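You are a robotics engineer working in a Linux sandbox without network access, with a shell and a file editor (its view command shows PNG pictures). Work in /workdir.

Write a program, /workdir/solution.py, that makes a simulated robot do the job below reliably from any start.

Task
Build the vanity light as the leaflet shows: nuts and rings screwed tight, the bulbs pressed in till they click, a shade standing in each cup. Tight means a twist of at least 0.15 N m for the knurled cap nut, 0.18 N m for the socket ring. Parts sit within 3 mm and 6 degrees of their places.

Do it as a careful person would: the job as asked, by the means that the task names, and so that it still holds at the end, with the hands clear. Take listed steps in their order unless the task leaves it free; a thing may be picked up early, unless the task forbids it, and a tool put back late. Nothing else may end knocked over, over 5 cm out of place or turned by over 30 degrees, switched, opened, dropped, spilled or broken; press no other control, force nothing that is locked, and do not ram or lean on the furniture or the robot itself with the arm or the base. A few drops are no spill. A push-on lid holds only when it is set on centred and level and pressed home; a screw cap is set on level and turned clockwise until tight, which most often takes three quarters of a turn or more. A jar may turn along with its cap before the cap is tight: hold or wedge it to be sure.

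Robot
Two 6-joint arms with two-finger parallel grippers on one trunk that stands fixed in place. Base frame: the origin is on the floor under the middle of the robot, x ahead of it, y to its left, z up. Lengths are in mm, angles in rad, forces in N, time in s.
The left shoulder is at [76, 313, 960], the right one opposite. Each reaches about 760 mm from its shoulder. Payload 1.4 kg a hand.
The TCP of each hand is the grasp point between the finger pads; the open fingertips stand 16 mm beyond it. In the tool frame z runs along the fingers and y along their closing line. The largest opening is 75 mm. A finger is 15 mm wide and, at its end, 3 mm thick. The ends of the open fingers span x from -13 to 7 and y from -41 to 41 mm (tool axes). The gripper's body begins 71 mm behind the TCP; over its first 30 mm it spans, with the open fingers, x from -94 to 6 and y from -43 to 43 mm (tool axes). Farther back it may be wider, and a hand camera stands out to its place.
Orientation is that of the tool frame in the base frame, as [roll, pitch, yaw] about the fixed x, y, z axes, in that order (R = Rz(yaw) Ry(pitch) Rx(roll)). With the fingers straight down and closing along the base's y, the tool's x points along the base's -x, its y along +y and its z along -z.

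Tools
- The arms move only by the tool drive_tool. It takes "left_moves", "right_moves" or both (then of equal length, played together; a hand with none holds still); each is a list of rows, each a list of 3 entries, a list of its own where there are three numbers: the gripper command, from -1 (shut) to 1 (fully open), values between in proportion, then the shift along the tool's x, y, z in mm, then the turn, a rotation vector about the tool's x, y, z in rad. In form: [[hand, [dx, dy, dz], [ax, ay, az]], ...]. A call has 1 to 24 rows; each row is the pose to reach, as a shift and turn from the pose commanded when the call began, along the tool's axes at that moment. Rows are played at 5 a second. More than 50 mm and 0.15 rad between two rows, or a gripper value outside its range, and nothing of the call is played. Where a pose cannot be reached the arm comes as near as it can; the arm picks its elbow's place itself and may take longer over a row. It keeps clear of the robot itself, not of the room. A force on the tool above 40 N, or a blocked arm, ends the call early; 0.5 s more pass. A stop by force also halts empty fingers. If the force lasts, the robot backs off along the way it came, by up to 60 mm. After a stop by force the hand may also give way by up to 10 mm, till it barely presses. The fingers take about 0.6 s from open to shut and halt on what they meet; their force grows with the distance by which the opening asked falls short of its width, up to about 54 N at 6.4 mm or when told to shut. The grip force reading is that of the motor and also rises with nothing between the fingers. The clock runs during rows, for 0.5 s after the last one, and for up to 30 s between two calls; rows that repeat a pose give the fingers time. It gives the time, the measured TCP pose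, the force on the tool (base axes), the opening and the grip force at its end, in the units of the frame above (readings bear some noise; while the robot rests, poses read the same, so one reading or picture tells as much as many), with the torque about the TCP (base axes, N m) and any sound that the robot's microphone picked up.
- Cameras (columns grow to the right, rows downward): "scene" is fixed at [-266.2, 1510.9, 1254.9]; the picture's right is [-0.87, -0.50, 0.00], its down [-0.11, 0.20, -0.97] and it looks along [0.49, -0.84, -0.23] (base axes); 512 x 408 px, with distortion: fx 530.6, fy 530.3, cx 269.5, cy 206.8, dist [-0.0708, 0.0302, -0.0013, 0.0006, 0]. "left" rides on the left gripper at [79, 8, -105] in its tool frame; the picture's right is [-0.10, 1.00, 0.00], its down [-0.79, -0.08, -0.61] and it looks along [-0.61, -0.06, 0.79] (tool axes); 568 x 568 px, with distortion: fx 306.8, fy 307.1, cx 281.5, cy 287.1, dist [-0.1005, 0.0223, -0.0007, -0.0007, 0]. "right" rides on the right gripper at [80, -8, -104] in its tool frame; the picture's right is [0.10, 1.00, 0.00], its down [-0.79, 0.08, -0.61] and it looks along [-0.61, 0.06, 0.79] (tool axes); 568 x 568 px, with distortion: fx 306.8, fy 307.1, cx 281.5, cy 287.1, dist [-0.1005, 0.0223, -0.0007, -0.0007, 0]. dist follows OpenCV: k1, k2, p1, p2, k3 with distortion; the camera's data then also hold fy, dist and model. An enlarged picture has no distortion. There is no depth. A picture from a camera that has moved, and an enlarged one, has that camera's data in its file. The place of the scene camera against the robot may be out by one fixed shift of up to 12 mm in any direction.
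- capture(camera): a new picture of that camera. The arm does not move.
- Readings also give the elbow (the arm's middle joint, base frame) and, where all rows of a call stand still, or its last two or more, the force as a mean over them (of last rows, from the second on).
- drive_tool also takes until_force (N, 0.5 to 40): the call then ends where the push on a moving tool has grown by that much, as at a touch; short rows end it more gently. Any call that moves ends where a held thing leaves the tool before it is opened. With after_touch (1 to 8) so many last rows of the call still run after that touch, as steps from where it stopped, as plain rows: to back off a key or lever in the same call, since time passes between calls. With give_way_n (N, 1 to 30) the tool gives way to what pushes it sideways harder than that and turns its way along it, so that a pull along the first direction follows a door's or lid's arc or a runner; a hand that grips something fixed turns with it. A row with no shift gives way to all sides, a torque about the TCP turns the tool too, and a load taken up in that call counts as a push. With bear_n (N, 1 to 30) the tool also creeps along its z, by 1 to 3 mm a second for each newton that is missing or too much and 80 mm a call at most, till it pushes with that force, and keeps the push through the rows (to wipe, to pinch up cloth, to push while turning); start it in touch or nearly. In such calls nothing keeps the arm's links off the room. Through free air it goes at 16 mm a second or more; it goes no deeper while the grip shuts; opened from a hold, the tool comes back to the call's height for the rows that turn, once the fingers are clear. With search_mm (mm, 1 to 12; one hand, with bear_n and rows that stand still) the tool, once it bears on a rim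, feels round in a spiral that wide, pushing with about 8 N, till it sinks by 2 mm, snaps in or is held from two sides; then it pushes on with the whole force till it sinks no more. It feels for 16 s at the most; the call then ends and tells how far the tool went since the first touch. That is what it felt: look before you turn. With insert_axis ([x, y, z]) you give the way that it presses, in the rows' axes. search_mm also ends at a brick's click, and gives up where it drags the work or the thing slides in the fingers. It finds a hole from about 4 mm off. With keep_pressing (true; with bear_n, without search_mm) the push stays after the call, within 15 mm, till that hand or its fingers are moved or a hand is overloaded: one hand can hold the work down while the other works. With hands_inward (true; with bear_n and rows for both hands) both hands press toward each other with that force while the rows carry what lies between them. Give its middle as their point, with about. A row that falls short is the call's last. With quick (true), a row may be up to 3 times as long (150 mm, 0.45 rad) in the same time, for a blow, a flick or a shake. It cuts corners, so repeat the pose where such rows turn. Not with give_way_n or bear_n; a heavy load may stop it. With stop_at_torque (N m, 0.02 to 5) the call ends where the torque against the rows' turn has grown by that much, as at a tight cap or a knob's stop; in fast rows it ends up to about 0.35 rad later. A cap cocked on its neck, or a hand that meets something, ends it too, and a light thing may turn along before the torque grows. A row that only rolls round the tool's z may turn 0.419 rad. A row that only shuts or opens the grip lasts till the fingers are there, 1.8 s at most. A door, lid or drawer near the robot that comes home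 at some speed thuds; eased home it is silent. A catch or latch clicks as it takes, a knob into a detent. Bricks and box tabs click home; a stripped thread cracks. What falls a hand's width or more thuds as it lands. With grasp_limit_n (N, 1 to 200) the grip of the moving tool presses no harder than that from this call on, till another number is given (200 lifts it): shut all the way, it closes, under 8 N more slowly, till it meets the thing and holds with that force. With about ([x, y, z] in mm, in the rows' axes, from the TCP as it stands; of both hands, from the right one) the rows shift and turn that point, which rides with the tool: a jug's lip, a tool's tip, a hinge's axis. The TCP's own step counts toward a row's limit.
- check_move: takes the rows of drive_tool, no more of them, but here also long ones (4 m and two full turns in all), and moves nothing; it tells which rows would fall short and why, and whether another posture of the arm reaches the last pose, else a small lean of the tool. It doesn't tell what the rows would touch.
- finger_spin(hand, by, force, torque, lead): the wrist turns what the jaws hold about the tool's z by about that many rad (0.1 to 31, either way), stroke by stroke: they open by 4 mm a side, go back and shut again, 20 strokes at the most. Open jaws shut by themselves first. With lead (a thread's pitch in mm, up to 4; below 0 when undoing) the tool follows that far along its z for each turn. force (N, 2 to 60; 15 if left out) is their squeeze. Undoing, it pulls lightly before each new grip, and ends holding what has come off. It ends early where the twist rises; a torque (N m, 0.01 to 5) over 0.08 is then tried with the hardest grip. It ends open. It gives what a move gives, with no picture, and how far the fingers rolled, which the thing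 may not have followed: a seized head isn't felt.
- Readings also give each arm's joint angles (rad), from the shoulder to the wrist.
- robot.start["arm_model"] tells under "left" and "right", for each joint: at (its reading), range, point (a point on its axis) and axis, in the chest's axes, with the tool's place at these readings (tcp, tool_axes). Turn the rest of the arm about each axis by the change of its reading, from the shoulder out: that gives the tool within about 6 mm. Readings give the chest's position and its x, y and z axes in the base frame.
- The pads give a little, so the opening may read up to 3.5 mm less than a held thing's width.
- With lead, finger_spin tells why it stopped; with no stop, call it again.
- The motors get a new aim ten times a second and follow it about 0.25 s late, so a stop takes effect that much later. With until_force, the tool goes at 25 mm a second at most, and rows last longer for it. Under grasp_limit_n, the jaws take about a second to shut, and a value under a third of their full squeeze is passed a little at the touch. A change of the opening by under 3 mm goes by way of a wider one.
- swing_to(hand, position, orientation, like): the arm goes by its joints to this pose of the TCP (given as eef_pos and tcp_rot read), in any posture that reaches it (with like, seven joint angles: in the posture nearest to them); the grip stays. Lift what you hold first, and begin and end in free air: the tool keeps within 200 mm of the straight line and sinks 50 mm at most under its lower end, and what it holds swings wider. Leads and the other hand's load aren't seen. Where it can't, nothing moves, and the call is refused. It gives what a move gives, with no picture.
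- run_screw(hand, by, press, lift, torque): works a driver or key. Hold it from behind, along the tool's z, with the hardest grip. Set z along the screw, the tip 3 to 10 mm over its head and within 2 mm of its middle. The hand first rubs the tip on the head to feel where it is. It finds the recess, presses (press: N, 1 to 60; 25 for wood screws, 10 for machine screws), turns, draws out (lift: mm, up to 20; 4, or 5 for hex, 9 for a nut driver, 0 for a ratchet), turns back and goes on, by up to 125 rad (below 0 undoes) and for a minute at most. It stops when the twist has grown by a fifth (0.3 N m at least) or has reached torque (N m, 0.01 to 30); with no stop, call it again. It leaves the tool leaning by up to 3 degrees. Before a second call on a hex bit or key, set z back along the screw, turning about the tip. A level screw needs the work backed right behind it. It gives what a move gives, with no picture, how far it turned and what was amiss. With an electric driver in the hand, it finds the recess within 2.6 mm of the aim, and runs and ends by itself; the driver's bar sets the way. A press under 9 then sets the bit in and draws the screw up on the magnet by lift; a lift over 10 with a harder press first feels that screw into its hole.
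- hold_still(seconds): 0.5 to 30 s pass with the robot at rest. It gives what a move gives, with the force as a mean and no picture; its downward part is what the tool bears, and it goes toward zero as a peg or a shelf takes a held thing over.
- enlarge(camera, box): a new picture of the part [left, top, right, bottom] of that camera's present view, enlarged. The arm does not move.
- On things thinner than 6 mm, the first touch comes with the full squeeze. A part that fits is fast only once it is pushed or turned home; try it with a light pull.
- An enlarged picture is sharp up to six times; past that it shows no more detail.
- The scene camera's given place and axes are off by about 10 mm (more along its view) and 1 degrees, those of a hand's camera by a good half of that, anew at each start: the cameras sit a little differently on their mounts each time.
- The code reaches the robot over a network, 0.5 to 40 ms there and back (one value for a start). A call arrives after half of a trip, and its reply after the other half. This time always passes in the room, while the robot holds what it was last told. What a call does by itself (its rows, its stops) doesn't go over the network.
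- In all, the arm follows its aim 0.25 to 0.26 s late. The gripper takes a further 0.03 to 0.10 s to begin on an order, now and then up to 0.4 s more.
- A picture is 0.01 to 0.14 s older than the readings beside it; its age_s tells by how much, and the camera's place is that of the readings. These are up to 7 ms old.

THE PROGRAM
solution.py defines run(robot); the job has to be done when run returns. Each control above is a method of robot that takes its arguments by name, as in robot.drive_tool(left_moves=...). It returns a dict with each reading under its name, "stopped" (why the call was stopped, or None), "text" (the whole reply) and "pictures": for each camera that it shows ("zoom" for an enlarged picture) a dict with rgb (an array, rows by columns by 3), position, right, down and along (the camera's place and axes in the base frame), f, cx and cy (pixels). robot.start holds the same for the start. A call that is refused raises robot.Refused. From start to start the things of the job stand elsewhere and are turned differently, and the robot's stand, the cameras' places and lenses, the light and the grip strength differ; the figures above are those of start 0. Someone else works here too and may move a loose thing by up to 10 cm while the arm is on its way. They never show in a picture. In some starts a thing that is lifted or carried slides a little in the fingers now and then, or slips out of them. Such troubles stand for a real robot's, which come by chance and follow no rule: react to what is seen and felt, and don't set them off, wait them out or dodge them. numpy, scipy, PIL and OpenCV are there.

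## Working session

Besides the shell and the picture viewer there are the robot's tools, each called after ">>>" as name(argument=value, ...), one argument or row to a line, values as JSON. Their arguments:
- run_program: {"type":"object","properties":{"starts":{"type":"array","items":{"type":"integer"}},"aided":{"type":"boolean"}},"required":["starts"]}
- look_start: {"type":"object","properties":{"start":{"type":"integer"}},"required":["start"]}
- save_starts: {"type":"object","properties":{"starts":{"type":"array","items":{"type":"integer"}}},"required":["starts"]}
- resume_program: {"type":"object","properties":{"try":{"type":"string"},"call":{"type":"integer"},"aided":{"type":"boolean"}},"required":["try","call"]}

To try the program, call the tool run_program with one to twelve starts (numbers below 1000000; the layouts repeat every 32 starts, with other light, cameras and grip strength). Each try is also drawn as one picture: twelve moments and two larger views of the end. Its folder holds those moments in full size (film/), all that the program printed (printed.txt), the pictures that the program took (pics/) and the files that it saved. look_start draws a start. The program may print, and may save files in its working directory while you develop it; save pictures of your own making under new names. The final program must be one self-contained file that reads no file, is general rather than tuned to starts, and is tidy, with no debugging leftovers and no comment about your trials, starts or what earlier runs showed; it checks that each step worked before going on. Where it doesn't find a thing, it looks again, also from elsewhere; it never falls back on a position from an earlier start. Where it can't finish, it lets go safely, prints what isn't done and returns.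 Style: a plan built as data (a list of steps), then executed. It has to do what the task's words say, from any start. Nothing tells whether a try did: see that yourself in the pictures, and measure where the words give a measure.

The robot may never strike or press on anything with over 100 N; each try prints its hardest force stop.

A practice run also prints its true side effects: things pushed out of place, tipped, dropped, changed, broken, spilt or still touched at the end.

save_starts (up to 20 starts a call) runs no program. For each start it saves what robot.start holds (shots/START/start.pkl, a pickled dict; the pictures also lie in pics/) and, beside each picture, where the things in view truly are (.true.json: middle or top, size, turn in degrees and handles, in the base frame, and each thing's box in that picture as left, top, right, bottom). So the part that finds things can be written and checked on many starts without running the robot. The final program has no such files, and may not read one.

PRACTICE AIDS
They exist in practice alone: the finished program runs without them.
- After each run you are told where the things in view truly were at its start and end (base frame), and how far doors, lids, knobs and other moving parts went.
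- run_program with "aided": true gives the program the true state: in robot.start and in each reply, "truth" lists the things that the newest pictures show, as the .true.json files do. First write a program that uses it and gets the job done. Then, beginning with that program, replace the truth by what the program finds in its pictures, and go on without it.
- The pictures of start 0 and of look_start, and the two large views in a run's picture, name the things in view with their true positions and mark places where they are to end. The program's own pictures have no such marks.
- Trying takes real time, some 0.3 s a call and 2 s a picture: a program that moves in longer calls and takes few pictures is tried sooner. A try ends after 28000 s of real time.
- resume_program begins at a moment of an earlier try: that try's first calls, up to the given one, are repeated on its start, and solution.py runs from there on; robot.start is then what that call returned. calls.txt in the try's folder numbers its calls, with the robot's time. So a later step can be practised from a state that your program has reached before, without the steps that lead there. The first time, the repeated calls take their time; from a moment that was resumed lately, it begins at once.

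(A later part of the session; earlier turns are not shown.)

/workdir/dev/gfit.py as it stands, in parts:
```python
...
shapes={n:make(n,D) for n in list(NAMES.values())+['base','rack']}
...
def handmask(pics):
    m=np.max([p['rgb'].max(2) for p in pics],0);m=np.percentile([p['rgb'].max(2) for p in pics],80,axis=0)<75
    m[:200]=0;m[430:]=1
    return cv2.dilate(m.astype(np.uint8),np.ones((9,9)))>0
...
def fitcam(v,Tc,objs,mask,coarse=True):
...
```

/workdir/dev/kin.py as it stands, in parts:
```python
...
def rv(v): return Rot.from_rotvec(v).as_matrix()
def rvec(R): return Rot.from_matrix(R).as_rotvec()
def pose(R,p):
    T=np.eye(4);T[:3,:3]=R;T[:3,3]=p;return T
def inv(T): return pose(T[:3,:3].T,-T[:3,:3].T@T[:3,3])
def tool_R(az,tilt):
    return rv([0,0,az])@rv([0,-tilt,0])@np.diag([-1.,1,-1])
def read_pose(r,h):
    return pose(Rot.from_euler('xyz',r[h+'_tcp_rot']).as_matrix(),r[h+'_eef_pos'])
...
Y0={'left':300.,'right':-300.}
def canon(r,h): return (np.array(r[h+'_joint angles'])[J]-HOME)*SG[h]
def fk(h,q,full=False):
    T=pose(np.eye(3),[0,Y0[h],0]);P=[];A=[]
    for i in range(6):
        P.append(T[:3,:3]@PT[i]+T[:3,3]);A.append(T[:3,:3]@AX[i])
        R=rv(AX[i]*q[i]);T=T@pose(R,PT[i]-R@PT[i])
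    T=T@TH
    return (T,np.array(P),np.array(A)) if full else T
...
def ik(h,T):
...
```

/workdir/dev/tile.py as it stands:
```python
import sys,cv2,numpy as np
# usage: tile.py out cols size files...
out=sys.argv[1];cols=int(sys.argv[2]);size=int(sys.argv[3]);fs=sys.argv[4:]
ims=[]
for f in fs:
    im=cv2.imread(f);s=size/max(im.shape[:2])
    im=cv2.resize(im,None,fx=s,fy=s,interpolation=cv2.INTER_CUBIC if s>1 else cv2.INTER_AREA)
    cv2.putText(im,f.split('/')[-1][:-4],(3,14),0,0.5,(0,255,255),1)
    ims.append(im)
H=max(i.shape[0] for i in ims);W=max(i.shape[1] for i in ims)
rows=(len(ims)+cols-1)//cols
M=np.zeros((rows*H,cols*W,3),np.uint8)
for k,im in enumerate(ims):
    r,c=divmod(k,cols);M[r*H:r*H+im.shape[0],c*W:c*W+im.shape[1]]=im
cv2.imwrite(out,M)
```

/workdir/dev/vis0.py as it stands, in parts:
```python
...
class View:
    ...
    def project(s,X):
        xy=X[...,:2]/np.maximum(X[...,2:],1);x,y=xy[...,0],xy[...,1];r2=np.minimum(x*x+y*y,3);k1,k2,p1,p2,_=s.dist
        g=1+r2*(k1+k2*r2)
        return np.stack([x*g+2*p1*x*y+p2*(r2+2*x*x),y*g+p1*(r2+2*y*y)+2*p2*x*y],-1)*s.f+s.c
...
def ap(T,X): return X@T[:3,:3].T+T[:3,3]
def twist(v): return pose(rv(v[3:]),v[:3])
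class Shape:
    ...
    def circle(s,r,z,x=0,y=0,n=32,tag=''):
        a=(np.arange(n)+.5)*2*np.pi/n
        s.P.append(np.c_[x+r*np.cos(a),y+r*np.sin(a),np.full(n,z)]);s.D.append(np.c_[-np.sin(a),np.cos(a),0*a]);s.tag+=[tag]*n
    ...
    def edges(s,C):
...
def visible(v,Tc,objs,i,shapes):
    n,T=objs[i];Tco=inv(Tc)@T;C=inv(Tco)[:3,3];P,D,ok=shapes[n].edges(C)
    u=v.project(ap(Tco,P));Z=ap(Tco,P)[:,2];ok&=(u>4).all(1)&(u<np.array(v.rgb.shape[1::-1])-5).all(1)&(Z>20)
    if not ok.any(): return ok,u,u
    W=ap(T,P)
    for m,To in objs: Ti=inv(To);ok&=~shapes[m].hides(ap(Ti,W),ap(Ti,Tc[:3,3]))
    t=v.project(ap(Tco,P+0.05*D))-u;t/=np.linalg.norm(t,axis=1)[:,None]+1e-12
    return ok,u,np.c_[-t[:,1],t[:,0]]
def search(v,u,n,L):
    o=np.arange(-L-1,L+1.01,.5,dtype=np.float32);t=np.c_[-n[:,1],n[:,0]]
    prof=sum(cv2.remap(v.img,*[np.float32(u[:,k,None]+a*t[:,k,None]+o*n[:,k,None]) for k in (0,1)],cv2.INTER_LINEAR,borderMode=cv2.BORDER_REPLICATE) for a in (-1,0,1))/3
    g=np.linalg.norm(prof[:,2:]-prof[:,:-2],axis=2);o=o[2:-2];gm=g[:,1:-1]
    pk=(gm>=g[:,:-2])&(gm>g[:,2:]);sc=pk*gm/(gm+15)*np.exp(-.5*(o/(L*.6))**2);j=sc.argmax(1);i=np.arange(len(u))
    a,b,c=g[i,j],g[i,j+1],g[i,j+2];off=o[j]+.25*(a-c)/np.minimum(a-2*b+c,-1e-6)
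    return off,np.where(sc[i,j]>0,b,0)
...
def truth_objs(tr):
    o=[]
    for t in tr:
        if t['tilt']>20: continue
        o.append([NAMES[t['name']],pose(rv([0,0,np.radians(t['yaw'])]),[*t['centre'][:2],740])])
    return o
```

```bash
cd /workdir; cat > dev/c3.py <<'E'
from gfit import *
BASE={9:(590.5,-30.5),2:(540.5,-81),14:(640.5,-30)}
for st in map(int,sys.argv[1:]):
    start,log=pickle.load(open(f'runs/007_start{st}/log.pkl','rb'))
    objs=truth_objs(start['truth']);Rb=rv([0,0,-np.pi/2]);bx,by=BASE[st]
    objs+=[['base',pose(Rb,[bx,by,740])],['rack',pose(Rb,[bx-89.7,by-.5,740])]]
    out=[]
    for h in ('left','right'):
        L=[l for l in log if l[0]==h];mask=handmask([l[3] for l in L])
        for _,tag,r,p in L:
            v=View(p);Tc,q,n,H=fitcam(v,v.T,objs,mask);out.append([h,tag,r,v,Tc,q,n,H,mask])
    # refine the objects' places jointly with the cameras
    for it in range(3):
        N=3*len(objs);Hs=np.zeros((N,N));bs=np.zeros(N);keep=[]
        for o in out:
            h,tag,r,v,Tc,q,n,_,mask=o;Js=[];rs=[];ws=[]
            for i,(nm,T) in enumerate(objs):
                ok,u,n=visible(v,Tc,objs,i,shapes);ui=np.clip(np.int32(u),0,567);ok&=~mask[ui[:,1],ui[:,0]]
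                if ok.sum()<3: continue
                P=shapes[nm].edges(ap(inv(T),Tc[:3,3]))[0][ok];u,n=u[ok],n[ok];off,g=search(v,u,n,2)
                f=lambda Tc,T:((v.project(ap(inv(Tc)@T,P))-u)*n).sum(1)/1e-5
                Jm=np.zeros((len(u),6+N));Jm[:,:6]=np.array([f(Tc@twist(e*1e-5),T) for e in np.eye(6)]).T;Jm[:,6+3*i:9+3*i]=np.array([f(Tc,T@twist(np.eye(6)[k]*1e-5)) for k in (0,1,5)]).T
                Js.append(Jm);rs.append(off);ws.append((g/(g+15))**2/(1+(off/.5)**2))
            Jm,r_,w=np.vstack(Js),np.concatenate(rs),np.concatenate(ws);H=Jm.T@(Jm*w[:,None]);b=Jm.T@(w*r_);Ai=np.linalg.inv(H[:6,:6]);keep.append((Ai,H[:6,6:],b[:6]));o[7]=H[:6,:6]
            if q>.55: Hs+=H[6:,6:]-H[6:,:6]@Ai@H[:6,6:];bs+=b[6:]-H[6:,:6]@Ai@b[:6]
        Hs+=np.diag(np.tile([20,20,1e4],len(objs)));x=np.linalg.solve(Hs,bs)
        for o,(Ai,B,b) in zip(out,keep): o[4]=o[4]@twist(Ai@(b-B@x))
        for i,ob in enumerate(objs): d=x[3*i:3*i+3];ob[1]=ob[1]@twist([d[0],d[1],0,0,0,d[2]])
    print(st,objs[-2][1][:3,3],[round(o[5],2) for o in out])
    pickle.dump((start,objs,[(h,tag,r,v.T,Tc,q,n,H) for h,tag,r,v,Tc,q,n,H,m in out]),open(f'dev/c3_{st}.pkl','wb'))
E
export OMP_NUM_THREADS=1; (python3 dev/c3.py 9 14 & python3 dev/c3.py 2; wait)
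```

```text
2 [540.45 -80.48 740.  ] [np.float64(0.81), np.float64(0.85), np.float64(0.85), np.float64(0.87), np.float64(0.84), np.float64(0.89), np.float64(0.88), np.float64(0.82), np.float64(0.86), np.float64(0.82), np.float64(0.81), np.float64(0.85), np.float64(0.83), np.float64(0.85), np.float64(0.89), np.float64(0.84), np.float64(0.88), np.float64(0.88), np.float64(0.83), np.float64(0.85), np.float64(0.84), np.float64(0.86), np.float64(0.81), np.float64(0.82), np.float64(0.81), np.float64(0.82), np.float64(0.86), np.float64(0.82), np.float64(0.87), np.float64(0.88), np.float64(0.8), np.float64(0.81), np.float64(0.8), np.float64(0.82), np.float64(0.81), np.float64(0.82), np.float64(0.82), np.float64(0.82), np.float64(0.82), np.float64(0.83), np.float64(0.83), np.float64(0.82), np.float64(0.82), np.float64(0.82), np.float64(0.81), np.float64(0.48), np.float64(0.49), np.float64(0.46), np.float64(0.41), np.float64(0.42), np.float64(0.29), np.float64(0.85), np.float64(0.79), np.float64(0.37), np.float64(0.33), np.float64(0.57), np.float64(0.3), np.float64(0.34), np.float64(0.51), np.float64(0.82), np.float64(0.38), np.float64(0.82), np.float64(0.49), np.float64(0.42), np.float64(0.42), np.float64(0.84), np.float64(0.39), np.float64(0.5), np.float64(0.3), np.float64(0.4), np.float64(0.76), np.float64(0.79), np.float64(0.65), np.float64(0.5), np.float64(0.41), np.float64(0.33), np.float64(0.45), np.float64(0.42), np.float64(0.47), np.float64(0.44), np.float64(0.34), np.float64(0.34), np.float64(0.36), np.float64(0.37), np.float64(0.33), np.float64(0.31), np.float64(0.32), np.float64(0.34), np.float64(0.4), np.float64(0.43)]
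9 [590.31 -30.25 740.  ] [np.float64(0.71), np.float64(0.76), np.float64(0.79), np.float64(0.78), np.float64(0.8), np.float64(0.76), np.float64(0.79), np.float64(0.8), np.float64(0.77), np.float64(0.78), np.float64(0.81), np.float64(0.81), np.float64(0.75), np.float64(0.8), np.float64(0.79), np.float64(0.84), np.float64(0.79), np.float64(0.76), np.float64(0.77), np.float64(0.81), np.float64(0.79), np.float64(0.81), np.float64(0.8), np.float64(0.78), np.float64(0.77), np.float64(0.8), np.float64(0.77), np.float64(0.77), np.float64(0.83), np.float64(0.76), np.float64(0.78), np.float64(0.79), np.float64(0.77), np.float64(0.77), np.float64(0.78), np.float64(0.77), np.float64(0.77), np.float64(0.76), np.float64(0.77), np.float64(0.77), np.float64(0.77), np.float64(0.78), np.float64(0.78), np.float64(0.79), np.float64(0.77), np.float64(0.82), np.float64(0.8), np.float64(0.86), np.float64(0.86), np.float64(0.83), np.float64(0.84), np.float64(0.83), np.float64(0.77), np.float64(0.82), np.float64(0.78), np.float64(0.78), np.float64(0.79), np.float64(0.79), np.float64(0.8), np.float64(0.82), np.float64(0.76), np.float64(0.8), np.float64(0.78), np.float64(0.78), np.float64(0.84), np.float64(0.8), np.float64(0.79), np.float64(0.82), np.float64(0.78), np.float64(0.78), np.float64(0.76), np.float64(0.79), np.float64(0.78), np.float64(0.8), np.float64(0.76), np.float64(0.79), np.float64(0.78), np.float64(0.8), np.float64(0.8), np.float64(0.78), np.float64(0.77), np.float64(0.78), np.float64(0.78), np.float64(0.77), np.float64(0.78), np.float64(0.78), np.float64(0.78), np.float64(0.78), np.float64(0.79), np.float64(0.81)]
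14 [640.24 -30.11 740.  ] [np.float64(0.85), np.float64(0.61), np.float64(0.46), np.float64(0.85), np.float64(0.86), np.float64(0.84), np.float64(0.39), np.float64(0.82), np.float64(0.78), np.float64(0.81), np.float64(0.83), np.float64(0.79), np.float64(0.8), np.float64(0.85), np.float64(0.85), np.float64(0.82), np.float64(0.86), np.float64(0.86), np.float64(0.61), np.float64(0.84), np.float64(0.83), np.float64(0.83), np.float64(0.81), np.float64(0.83), np.float64(0.5), np.float64(0.87), np.float64(0.82), np.float64(0.82), np.float64(0.5), np.float64(0.84), np.float64(0.47), np.float64(0.5), np.float64(0.5), np.float64(0.48), np.float64(0.49), np.float64(0.47), np.float64(0.46), np.float64(0.47), np.float64(0.49), np.float64(0.56), np.float64(0.78), np.float64(0.43), np.float64(0.43), np.float64(0.47), np.float64(0.5), np.float64(0.9), np.float64(0.85), np.float64(0.84), np.float64(0.84), np.float64(0.87), np.float64(0.85), np.float64(0.86), np.float64(0.83), np.float64(0.85), np.float64(0.83), np.float64(0.86), np.float64(0.91), np.float64(0.84), np.float64(0.85), np.float64(0.85), np.float64(0.91), np.float64(0.83), np.float64(0.85), np.float64(0.86), np.float64(0.9), np.float64(0.82), np.float64(0.84), np.float64(0.85), np.float64(0.88), np.float64(0.84), np.float64(0.84), np.float64(0.85), np.float64(0.8), np.float64(0.85), np.float64(0.85), np.float64(0.79), np.float64(0.82), np.float64(0.83), np.float64(0.82), np.float64(0.81), np.float64(0.81), np.float64(0.79), np.float64(0.8), np.float64(0.8), np.float64(0.81), np.float64(0.81), np.float64(0.79), np.float64(0.82), np.float64(0.82), np.float64(0.82)]
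```

```bash
cd /workdir; python3 - <<'E'
s=open('dev/c3.py').read()
s=s.replace("""    # refine the objects""","""        M0=inv(read_pose(start,h))@View(start['pictures'][h]).T;mine=[o for o in out if o[0]==h]
        for rep in range(2):
            good=[(ik(h,o[3].T@inv(M0)),o[4]) for o in mine if o[5]>.7]
            def f(x):
                r=[]
                for q,Tc in good: E=inv(fk(h,q+x[:6])@M0@twist(x[6:]))@Tc;r.append(np.r_[E[:3,3],200*rvec(E[:3,:3])])
                return np.r_[np.ravel(r),x[:6]/.05,x[6:9]/4,x[9:]/.01]
            x=least_squares(f,np.zeros(12)).x
            for o in mine:
                if o[5]<.7: o[4],o[5],o[6],_=fitcam(o[3],fk(h,ik(h,o[3].T@inv(M0))+x[:6])@M0@twist(x[6:]),objs,mask)
    # refine the objects""").replace("[round(o[5],2) for o in out]","sum(o[5]<.7 for o in out)")
open('dev/c3.py','w').write(s)
E
export OMP_NUM_THREADS=1; (python3 dev/c3.py 14 & python3 dev/c3.py 2; wait)
cat > dev/c4.py <<'E'
from gfit import *
def grav(h,q):
    T,P,A=fk(h,q,True);cs=[(P[1]+P[2])/2,(P[2]+P[3])/2,P[3]*.3+.7*P[4],T[:3,3]+T[:3,:3]@[-35,0,-110]];ms=[1.2,1.0,.4,1.0];own=[1,2,3,5]
    return np.array([sum(m*A[j]@np.cross(c-P[j],[0,0,-9.81]) for c,m,o in zip(cs,ms,own) if o>=j) for j in range(6)])/1000
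def load(st,h):
    start,objs,out=pickle.load(open(f'dev/c3_{st}.pkl','rb'));out=[o for o in out if o[0]==h]
    Ms=[inv(read_pose(o[2],h))@o[3] for o in out];M0=pose(Rot.from_matrix([m[:3,:3] for m in Ms]).mean().as_matrix(),np.mean([m[:3,3] for m in Ms],0))
    qs=np.array([ik(h,o[3]@inv(M0)) for o in out]);dirs=np.sign(np.diff(np.vstack([canon(start,h),qs]),axis=0));G=np.array([grav(h,q) for q in qs])
    return M0,qs,dirs,G,out
if __name__=='__main__':
  for st in (9,2,14):
    for h in ('left','right'):
        M0,qs,dirs,G,out=load(st,h);use=[i for i in range(31) if out[i][5]>.7];qm=qs[use].mean(0)
        for name in ('off','off sag back','off sag back base','off sag back gain','off sag back gain base quad'):
            def f(x):
                r=[]
                for i in use:
                    dq=x[:6]+x[12:18]*(G[i]-G[use].mean(0))*('sag' in name)+x[18:24]*dirs[i]*('back' in name)+x[30:36]*(qs[i]-qm)*('gain' in name)+x[36:42]*(qs[i]-qm)**2*('quad' in name)
                    B=pose(np.eye(3),[60,Y0[h],920]);B=B@twist(x[24:30]*('base' in name))@inv(B)
                    E=inv(B@fk(h,qs[i]+dq)@M0@twist(x[6:12]))@out[i][4];r.append(np.r_[E[:3,3],200*rvec(E[:3,:3])])
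                return np.r_[np.ravel(r),x[:6]/.05,x[6:9]/4,x[9:12]/.01,x[12:18]/.02,x[18:24]/.01,x[24:27]/10,x[27:30]/.02,x[30:]/.05]
            r=least_squares(f,np.zeros(42));R=r.fun[:6*len(use)].reshape(-1,6);x=r.x;I=lambda v:np.round(v*1000).astype(int)
            print(st,h,'%-28s'%name,R.std(0),*( ['off',I(x[:6]),'cam',x[6:9].round(1),I(x[9:12]),'sag',I(x[12:18]),'back',I(x[18:24]),'base',x[24:27].round(1),I(x[27:30]),'gain',I(x[30:36]),I(x[36:])] if 'quad' in name else []))
E
python3 dev/c4.py
```

```text
14 [640.23 -30.13 740.  ] 0
2 [540.46 -80.42 740.  ] 0
9 left off                          [0.87 1.06 1.07 0.72 0.81 0.77]
9 left off sag back                 [0.8  0.72 0.87 0.54 0.47 0.76]
9 left off sag back base            [0.58 0.43 0.49 0.38 0.39 0.28]
9 left off sag back gain            [0.64 0.71 0.85 0.53 0.48 0.65]
9 left off sag back gain base quad  [0.56 0.41 0.41 0.38 0.38 0.25] off [ -6   5   3 -20  21   1] cam [ 1.2  2.1 -1. ] [-3  2  1] sag [ 0  2 -1  8  4  0] back [ 1 -1  0  0 -2 -1] base [-4.1 -1.   0.4] [  3 -12  -1] gain [ 4 -7  3  0  1  0] [ 5 -2  0 -6  1 -1]
9 right off                          [2.3  2.61 1.61 0.74 0.68 0.82]
9 right off sag back                 [2.02 1.57 1.27 0.73 0.72 0.9 ]
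9 right off sag back base            [0.41 0.31 0.32 0.28 0.32 0.34]
9 right off sag back gain            [1.1  0.96 1.04 0.76 0.92 1.14]
9 right off sag back gain base quad  [0.42 0.27 0.28 0.25 0.3  0.3 ] off [  5  16   9  63 -19  46] cam [-5.5 -1.8 -0.4] [6 1 4] sag [ 0 -1  6  5  2  0] back [ 1 -2  0  0 -2 -1] base [17.2  2.8 -1.6] [  2 -13   1] gain [ 2  8 -5 -2 -3  0] [ -1  -4   5 -16   0  -1]
2 left off                          [1.62 1.86 1.3  0.84 0.93 0.93]
2 left off sag back                 [1.51 1.   0.87 0.69 0.61 0.9 ]
2 left off sag back base            [0.64 0.33 0.37 0.31 0.49 0.33]
2 left off sag back gain            [1.08 0.79 0.85 0.63 0.61 0.81]
2 left off sag back gain base quad  [0.61 0.28 0.31 0.29 0.41 0.26] off [  2   0   4 -31 -16  35] cam [-3.3  2.6  3.7] [-6  7  7] sag [ 0  2 -4  9  5  0] back [ 0 -1  0  0 -2 -1] base [-8.1  1.8 -0.7] [  8 -12   0] gain [11 -8  0 -2  1  0] [ 6 -3  4 -5 -2  0]
2 right off                          [0.65 0.65 0.66 0.63 0.63 0.62]
2 right off sag back                 [0.56 0.53 0.62 0.3  0.39 0.46]
2 right off sag back base            [0.47 0.39 0.55 0.24 0.38 0.31]
2 right off sag back gain            [0.47 0.4  0.52 0.32 0.41 0.37]
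2 right off sag back gain base quad  [0.45 0.4  0.45 0.22 0.36 0.22] off [ 11   4   8  -4 -47   3] cam [ -3.3  -4.6 -21.3] [4 1 4] sag [ 0 -1  6  5 -2  0] back [ 0 -1  0 -1 -2 -1] base [-0.8  0.8 -0.6] [ 1 -8  2] gain [ 9  8 -4 -3 -6  2] [  7  -6   2 -11   2   0]
14 left off                          [1.31 1.32 1.03 0.76 1.05 0.56]
14 left off sag back                 [1.22 1.13 0.94 0.57 0.91 0.6 ]
14 left off sag back base            [0.65 0.38 0.51 0.22 0.46 0.34]
14 left off sag back gain            [1.13 1.03 0.94 0.53 0.92 0.54]
14 left off sag back gain base quad  [0.64 0.35 0.4  0.23 0.47 0.32] off [  3   0   6  36 -20  46] cam [  4.2  -3.7 -13.6] [-4  3 -5] sag [ 0  0  2 10  0  0] back [ 1 -1  0  0 -2  0] base [ 8.3  4.9 -1.2] [ 7 -8  1] gain [ 4 11  6  5 -4  0] [ 7 -4 -1 -3 -1 -1]
14 right off                          [1.84 1.8  1.59 0.81 0.71 1.  ]
14 right off sag back                 [1.55 1.25 1.36 0.65 0.61 0.93]
14 right off sag back base            [0.52 0.32 0.42 0.27 0.39 0.31]
14 right off sag back gain            [0.81 0.92 1.27 0.65 0.81 0.77]
14 right off sag back gain base quad  [0.49 0.32 0.37 0.25 0.36 0.27] off [  4  10 -11 -19  -9 -14] cam [ 0.3 -1.3 -3.3] [1 3 3] sag [ 0 -1  2  4 -1  0] back [ 0  0  0  0 -2 -1] base [-8.9  0.6 -4.4] [ -3 -16   1] gain [ 6 17  1 -7 -5  0] [ -1  -3  -1 -10  -3  -1]
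```

```bash
cd /workdir; cat dev/kin.py > solution.py; cat >> solution.py <<'E'
import pickle,time,os,cv2
def proj(p,X):
    d=np.array(X)-p['position'];v=np.array([d@p['right'],d@p['down'],d@p['along']])
    return cv2.projectPoints(v[None],np.zeros(3),np.zeros(3),np.array([[p['f'],0,p['cx']],[0,p['fy'],p['cy']],[0,0,1]]),np.array(p['dist']))[0].ravel()
def run(robot):
    log=[];sp=robot.start['pictures']['scene'];h='left'
    def go(h,T):
        robot.swing_to(hand=h,position=T[:3,3].tolist(),orientation=Rot.from_matrix(T[:3,:3]).as_euler('xyz').tolist());return robot.hold_still(seconds=0.5)
    p=np.array([420,250,900.]);d=p-sp['position'];a0=np.arctan2(d[1],d[0]);el=np.arcsin(-d[2]/np.linalg.norm(d))
    for tag,R in (('x',tool_R(a0,-el)),('y',rv([0,0,a0])@rv([0,el,0])@rv([0,0,-a0])@tool_R(a0+np.pi/2,0)),('d',tool_R(a0+.8,0)),('e',tool_R(a0+2.4,0.2))):
        try: r=go(h,pose(R,p))
        except robot.Refused as e: print(tag,e);continue
        for c,w in (([-20,0,-30],55),([0,0,-100],120)):
            u,v=proj(sp,p+R@c);u=np.clip(u,w,511-w);v=np.clip(v,w*.8,407-w*.8)
            log.append((tag,h,r,robot.enlarge(camera='scene',box=[float(x) for x in (u-w,v-w*.8,u+w,v+w*.8)])['pictures']['zoom']))
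    go(h,pose(tool_R(0,0),[280,440,990]))
    for h,sg in (('left',1),('right',-1)):
        go(h,pose(tool_R(-sg*.7,.5),[480,-80+sg*100,930]))
        for g in (1,.4,-.2,-.8):
            robot.drive_tool(**{h+'_moves':[[g,[0,0,0],[0,0,0]]]*3});r=robot.hold_still(seconds=0.5);print(g,r[h+'_grip_width'])
            log.append(('g',h,r,robot.capture(camera=h)['pictures'][h]))
            log.append(('gz',h,r,robot.enlarge(camera=h,box=[140,160,420,440])['pictures']['zoom']))
        go(h,pose(tool_R(0,0),[280,sg*440,990]))
    pickle.dump((robot.start,log),open('log.pkl','wb'))
E
```

```text
(no output)
```

>>> run_program(
  starts=[2],
)

```text
start 2: the program ran to its end; ended at 36 s after 52 calls; force stops 0; side effects: none; picture: runs/008_start2/film.png
truly, at the start (base frame, mm): cover bar middle [311.0, -72.0, 744.0], turned -90.0 degrees; stem sleeve middle [464.0, 122.0, 750.0], turned -61.0 degrees; shade cup middle [336.0, 181.0, 748.0], turned -73.0 degrees; opal shade middle [354.0, -361.0, 782.0], turned 110.0 degrees; stem sleeve middle [423.0, 180.0, 750.0], turned 51.0 degrees; shade cup middle [490.0, 229.0, 748.0], turned 176.0 degrees; opal shade middle [405.0, -282.0, 782.0], turned 171.0 degrees; stem sleeve middle [397.0, -34.0, 750.0], turned -32.0 degrees; shade cup middle [557.0, 145.0, 748.0], turned -96.0 degrees; opal shade middle [692.0, -353.0, 782.0], turned 151.0 degrees; knurled cap nut middle [379.0, 59.0, 749.0], turned 126.0 degrees; knurled cap nut middle [510.0, -293.0, 749.0], turned 124.0 degrees; socket ring middle [455.0, -187.0, 753.0], turned 102.0 degrees; capsule bulb middle [344.0, -298.0, 766.0], turned -115.0 degrees; socket ring middle [390.0, -199.0, 753.0], turned -172.0 degrees; capsule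 bulb middle [297.0, -300.0, 766.0], turned -137.0 degrees
truly, at the end (base frame, mm): cover bar middle [311.0, -72.0, 744.0], turned -90.0 degrees; stem sleeve middle [464.0, 122.0, 750.0], turned -61.0 degrees; shade cup middle [336.0, 181.0, 748.0], turned -73.0 degrees; opal shade middle [354.0, -361.0, 782.0], turned 110.0 degrees; stem sleeve middle [423.0, 180.0, 750.0], turned 51.0 degrees; shade cup middle [490.0, 229.0, 748.0], turned 176.0 degrees; opal shade middle [405.0, -282.0, 782.0], turned 171.0 degrees; stem sleeve middle [397.0, -34.0, 750.0], turned -32.0 degrees; shade cup middle [557.0, 145.0, 748.0], turned -96.0 degrees; opal shade middle [692.0, -353.0, 782.0], turned 151.0 degrees; knurled cap nut middle [379.0, 59.0, 749.0], turned 126.0 degrees; knurled cap nut middle [510.0, -293.0, 749.0], turned 124.0 degrees; socket ring middle [455.0, -187.0, 753.0], turned 102.0 degrees; capsule bulb middle [344.0, -298.0, 766.0], turned -115.0 degrees; socket ring middle [390.0, -199.0, 753.0], turned -172.0 degrees; capsule bulb middle [297.0, -300.0, 766.0], turned -137.0 degrees
x it found no way there; nothing moved
y it found no way there; nothing moved
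1 75.0
0.4 53.0
-0.2 29.9
-0.8 7.8
1 74.7
0.4 52.9
-0.2 29.8
-0.8 7.8
```

```bash
cd /workdir; cat > dev/f1.py <<'E'
from c4 import *
def calib(st,h):
    M0,qs,dirs,G,out=load(st,h);use=[i for i in range(len(out)) if out[i][5]>.7];g0=G[use].mean(0)
    def tool(x,q):
        B=pose(np.eye(3),[60,Y0[h],920]);B=B@twist(x[18:24])@inv(B)
        return B@fk(h,q+x[:6]+x[12:18]*(grav(h,q)-g0))
    def f(x):
        r=[]
        for i in use: E=inv(tool(x,qs[i])@M0@twist(x[6:12]))@out[i][4];r.append(np.r_[E[:3,3],200*rvec(E[:3,:3])])
        return np.r_[np.ravel(r)/.4,x[:6]/.05,x[6:9]/8,x[9:12]/.01,x[12:18]/.01,x[18:21]/10,x[21:]/.02]
    x=least_squares(f,np.zeros(24)).x
    return (lambda r:tool(x,ik(h,read_pose(r,h)))),M0@twist(x[6:12])
if __name__=='__main__':
    start,log=pickle.load(open('runs/008_start2/log.pkl','rb'));Tc=pickle.load(open('dev/g3.pkl','rb'))[1][2][0]
    tool,M=calib(2,'left');ims=[]
    for tag,h,r,p in log:
        if tag[0]=='g': continue
        v=View(p);T=inv(Tc)@tool(r);im=cv2.resize(np.uint8(255*(v.rgb/255.)**.5),None,fx=1.5,fy=1.5,interpolation=cv2.INTER_CUBIC)
        big=v.f[0]<1500;step=20 if big else 10
        def P(a,b): return tuple(np.int32((v.project(ap(T,np.array([0,a,b] if tag=='x' else [a,0,b],float)))+.5)*1.5-.5))
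        if tag in 'xy':
            for a in range(-120,121,step):
                for b in range(-260,21,step): cv2.circle(im,P(a,b),3 if a==0 or b==0 else 1,(255,0,0) if a==0 or b==0 else (0,255,0),-1)
        ims.append(im)
    cv2.imwrite('view/m.png',np.vstack([np.hstack(ims[i:i+2]) for i in range(0,len(ims),2)])[...,::-1])
E
python3 dev/f1.py
```

```text
(no output)
```

View /workdir/view/m.png

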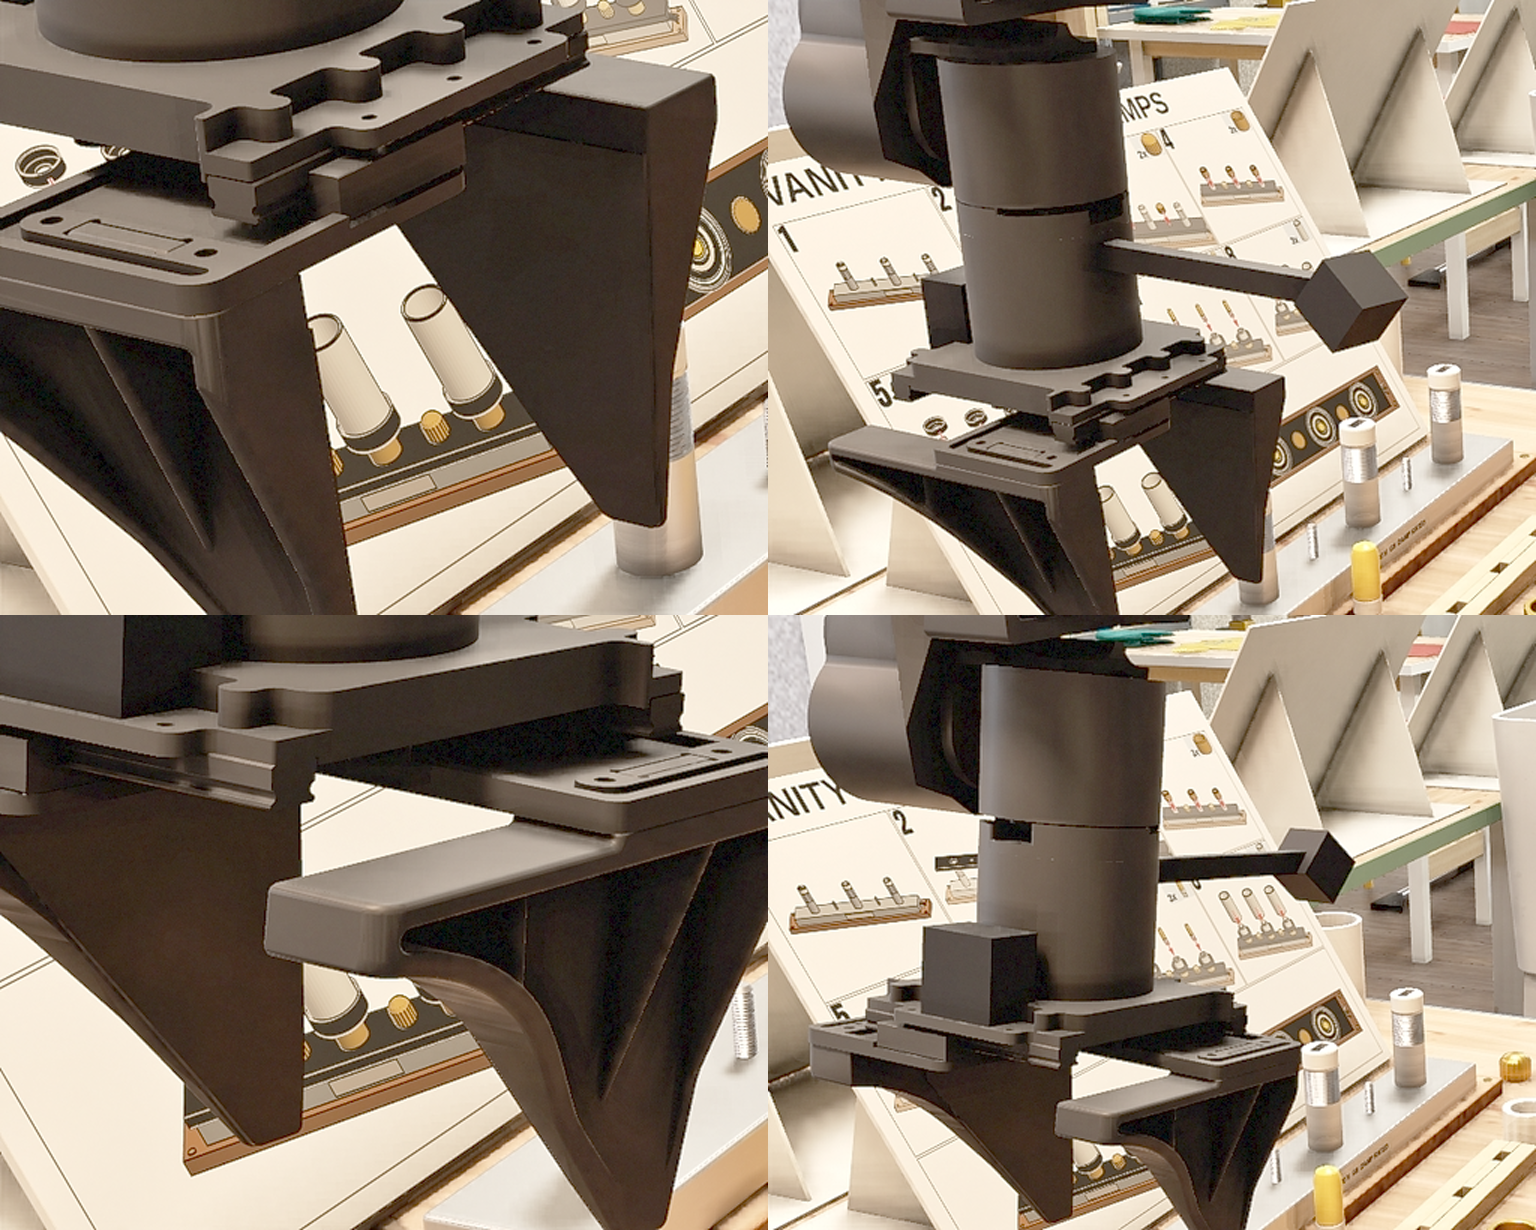

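```bash
cd /workdir; cat > dev/f2.py <<'E'
from f1 import *
start,log=pickle.load(open('runs/008_start2/log.pkl','rb'));Tc=pickle.load(open('dev/g3.pkl','rb'))[1][2][0]
tool,M=calib(2,'left');toolr,Mr=calib(2,'right');print(M,Mr)
def rect(v,T,kind,c,ar,br,k=4):
    a,b=np.meshgrid(np.arange(ar[0],ar[1],1/k),np.arange(br[0],br[1],1/k));X=np.dstack([a,0*a+c,b] if kind=='y' else [0*a+c,a,b])
    u=np.float32(v.project(ap(T,X)));im=cv2.remap(np.uint8(255*(v.rgb/255.)**.5),u[...,0],u[...,1],cv2.INTER_LINEAR)
    for i in range(ar[0],ar[1],10):
        for j in range(br[0],br[1],10): cv2.circle(im,((i-ar[0])*k,(j-br[0])*k),2 if i==0 or j==0 else 1,(255,0,0) if i%50==0 or j%50==0 else (0,200,0),-1)
    return im
L=[l for l in log if l[0] in 'de'];V=[(View(p),inv(Tc)@tool(r)) for _,_,r,p in L];print([inv(T)[:3,3] for v,T in V])
A=(-110,30);B=(-100,30)
row1=[rect(*V[0],'y',-37.5*s,A,B) for s in (1,-1)]+[rect(*V[2],'y',-37.5,A,B)]
row2=[rect(*V[1],'x',5,(-90,50),B),rect(*V[1],'y',-37.5,A,B),rect(*V[2],'y',37.5,A,B)]
G=[l for l in log if l[0]=='g']
row3=[rect(View(G[0][3]),inv(M),'x',5,(-90,50),B),rect(View(G[0][3]),inv(M),'y',37.5,A,B),rect(View(G[4][3]),inv(Mr),'x',5,(-90,50),B)]
cv2.imwrite('view/m.png',np.vstack([np.hstack(r) for r in (row1,row2,row3)])[...,::-1])
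E
python3 dev/f2.py; python3 dev/tile.py view/m2.png 4 450 $(ls runs/008_start2/pics/*.png | tail -16)
```

```text
[[  -0.1    -0.78   -0.61   75.46]
 [   1.     -0.08   -0.05    4.34]
 [  -0.01   -0.62    0.79 -103.68]
 [   0.      0.      0.      1.  ]] [[   0.1    -0.79   -0.6    89.53]
 [   1.      0.07    0.06  -12.22]
 [  -0.     -0.61    0.79 -114.46]
 [   0.      0.      0.      1.  ]]
[array([ 362.03,  410.03, -264.21]), array([ 362.03,  410.03, -264.21]), array([-456.13,  368.81, -184.85]), array([-456.13,  368.81, -184.85])]
```

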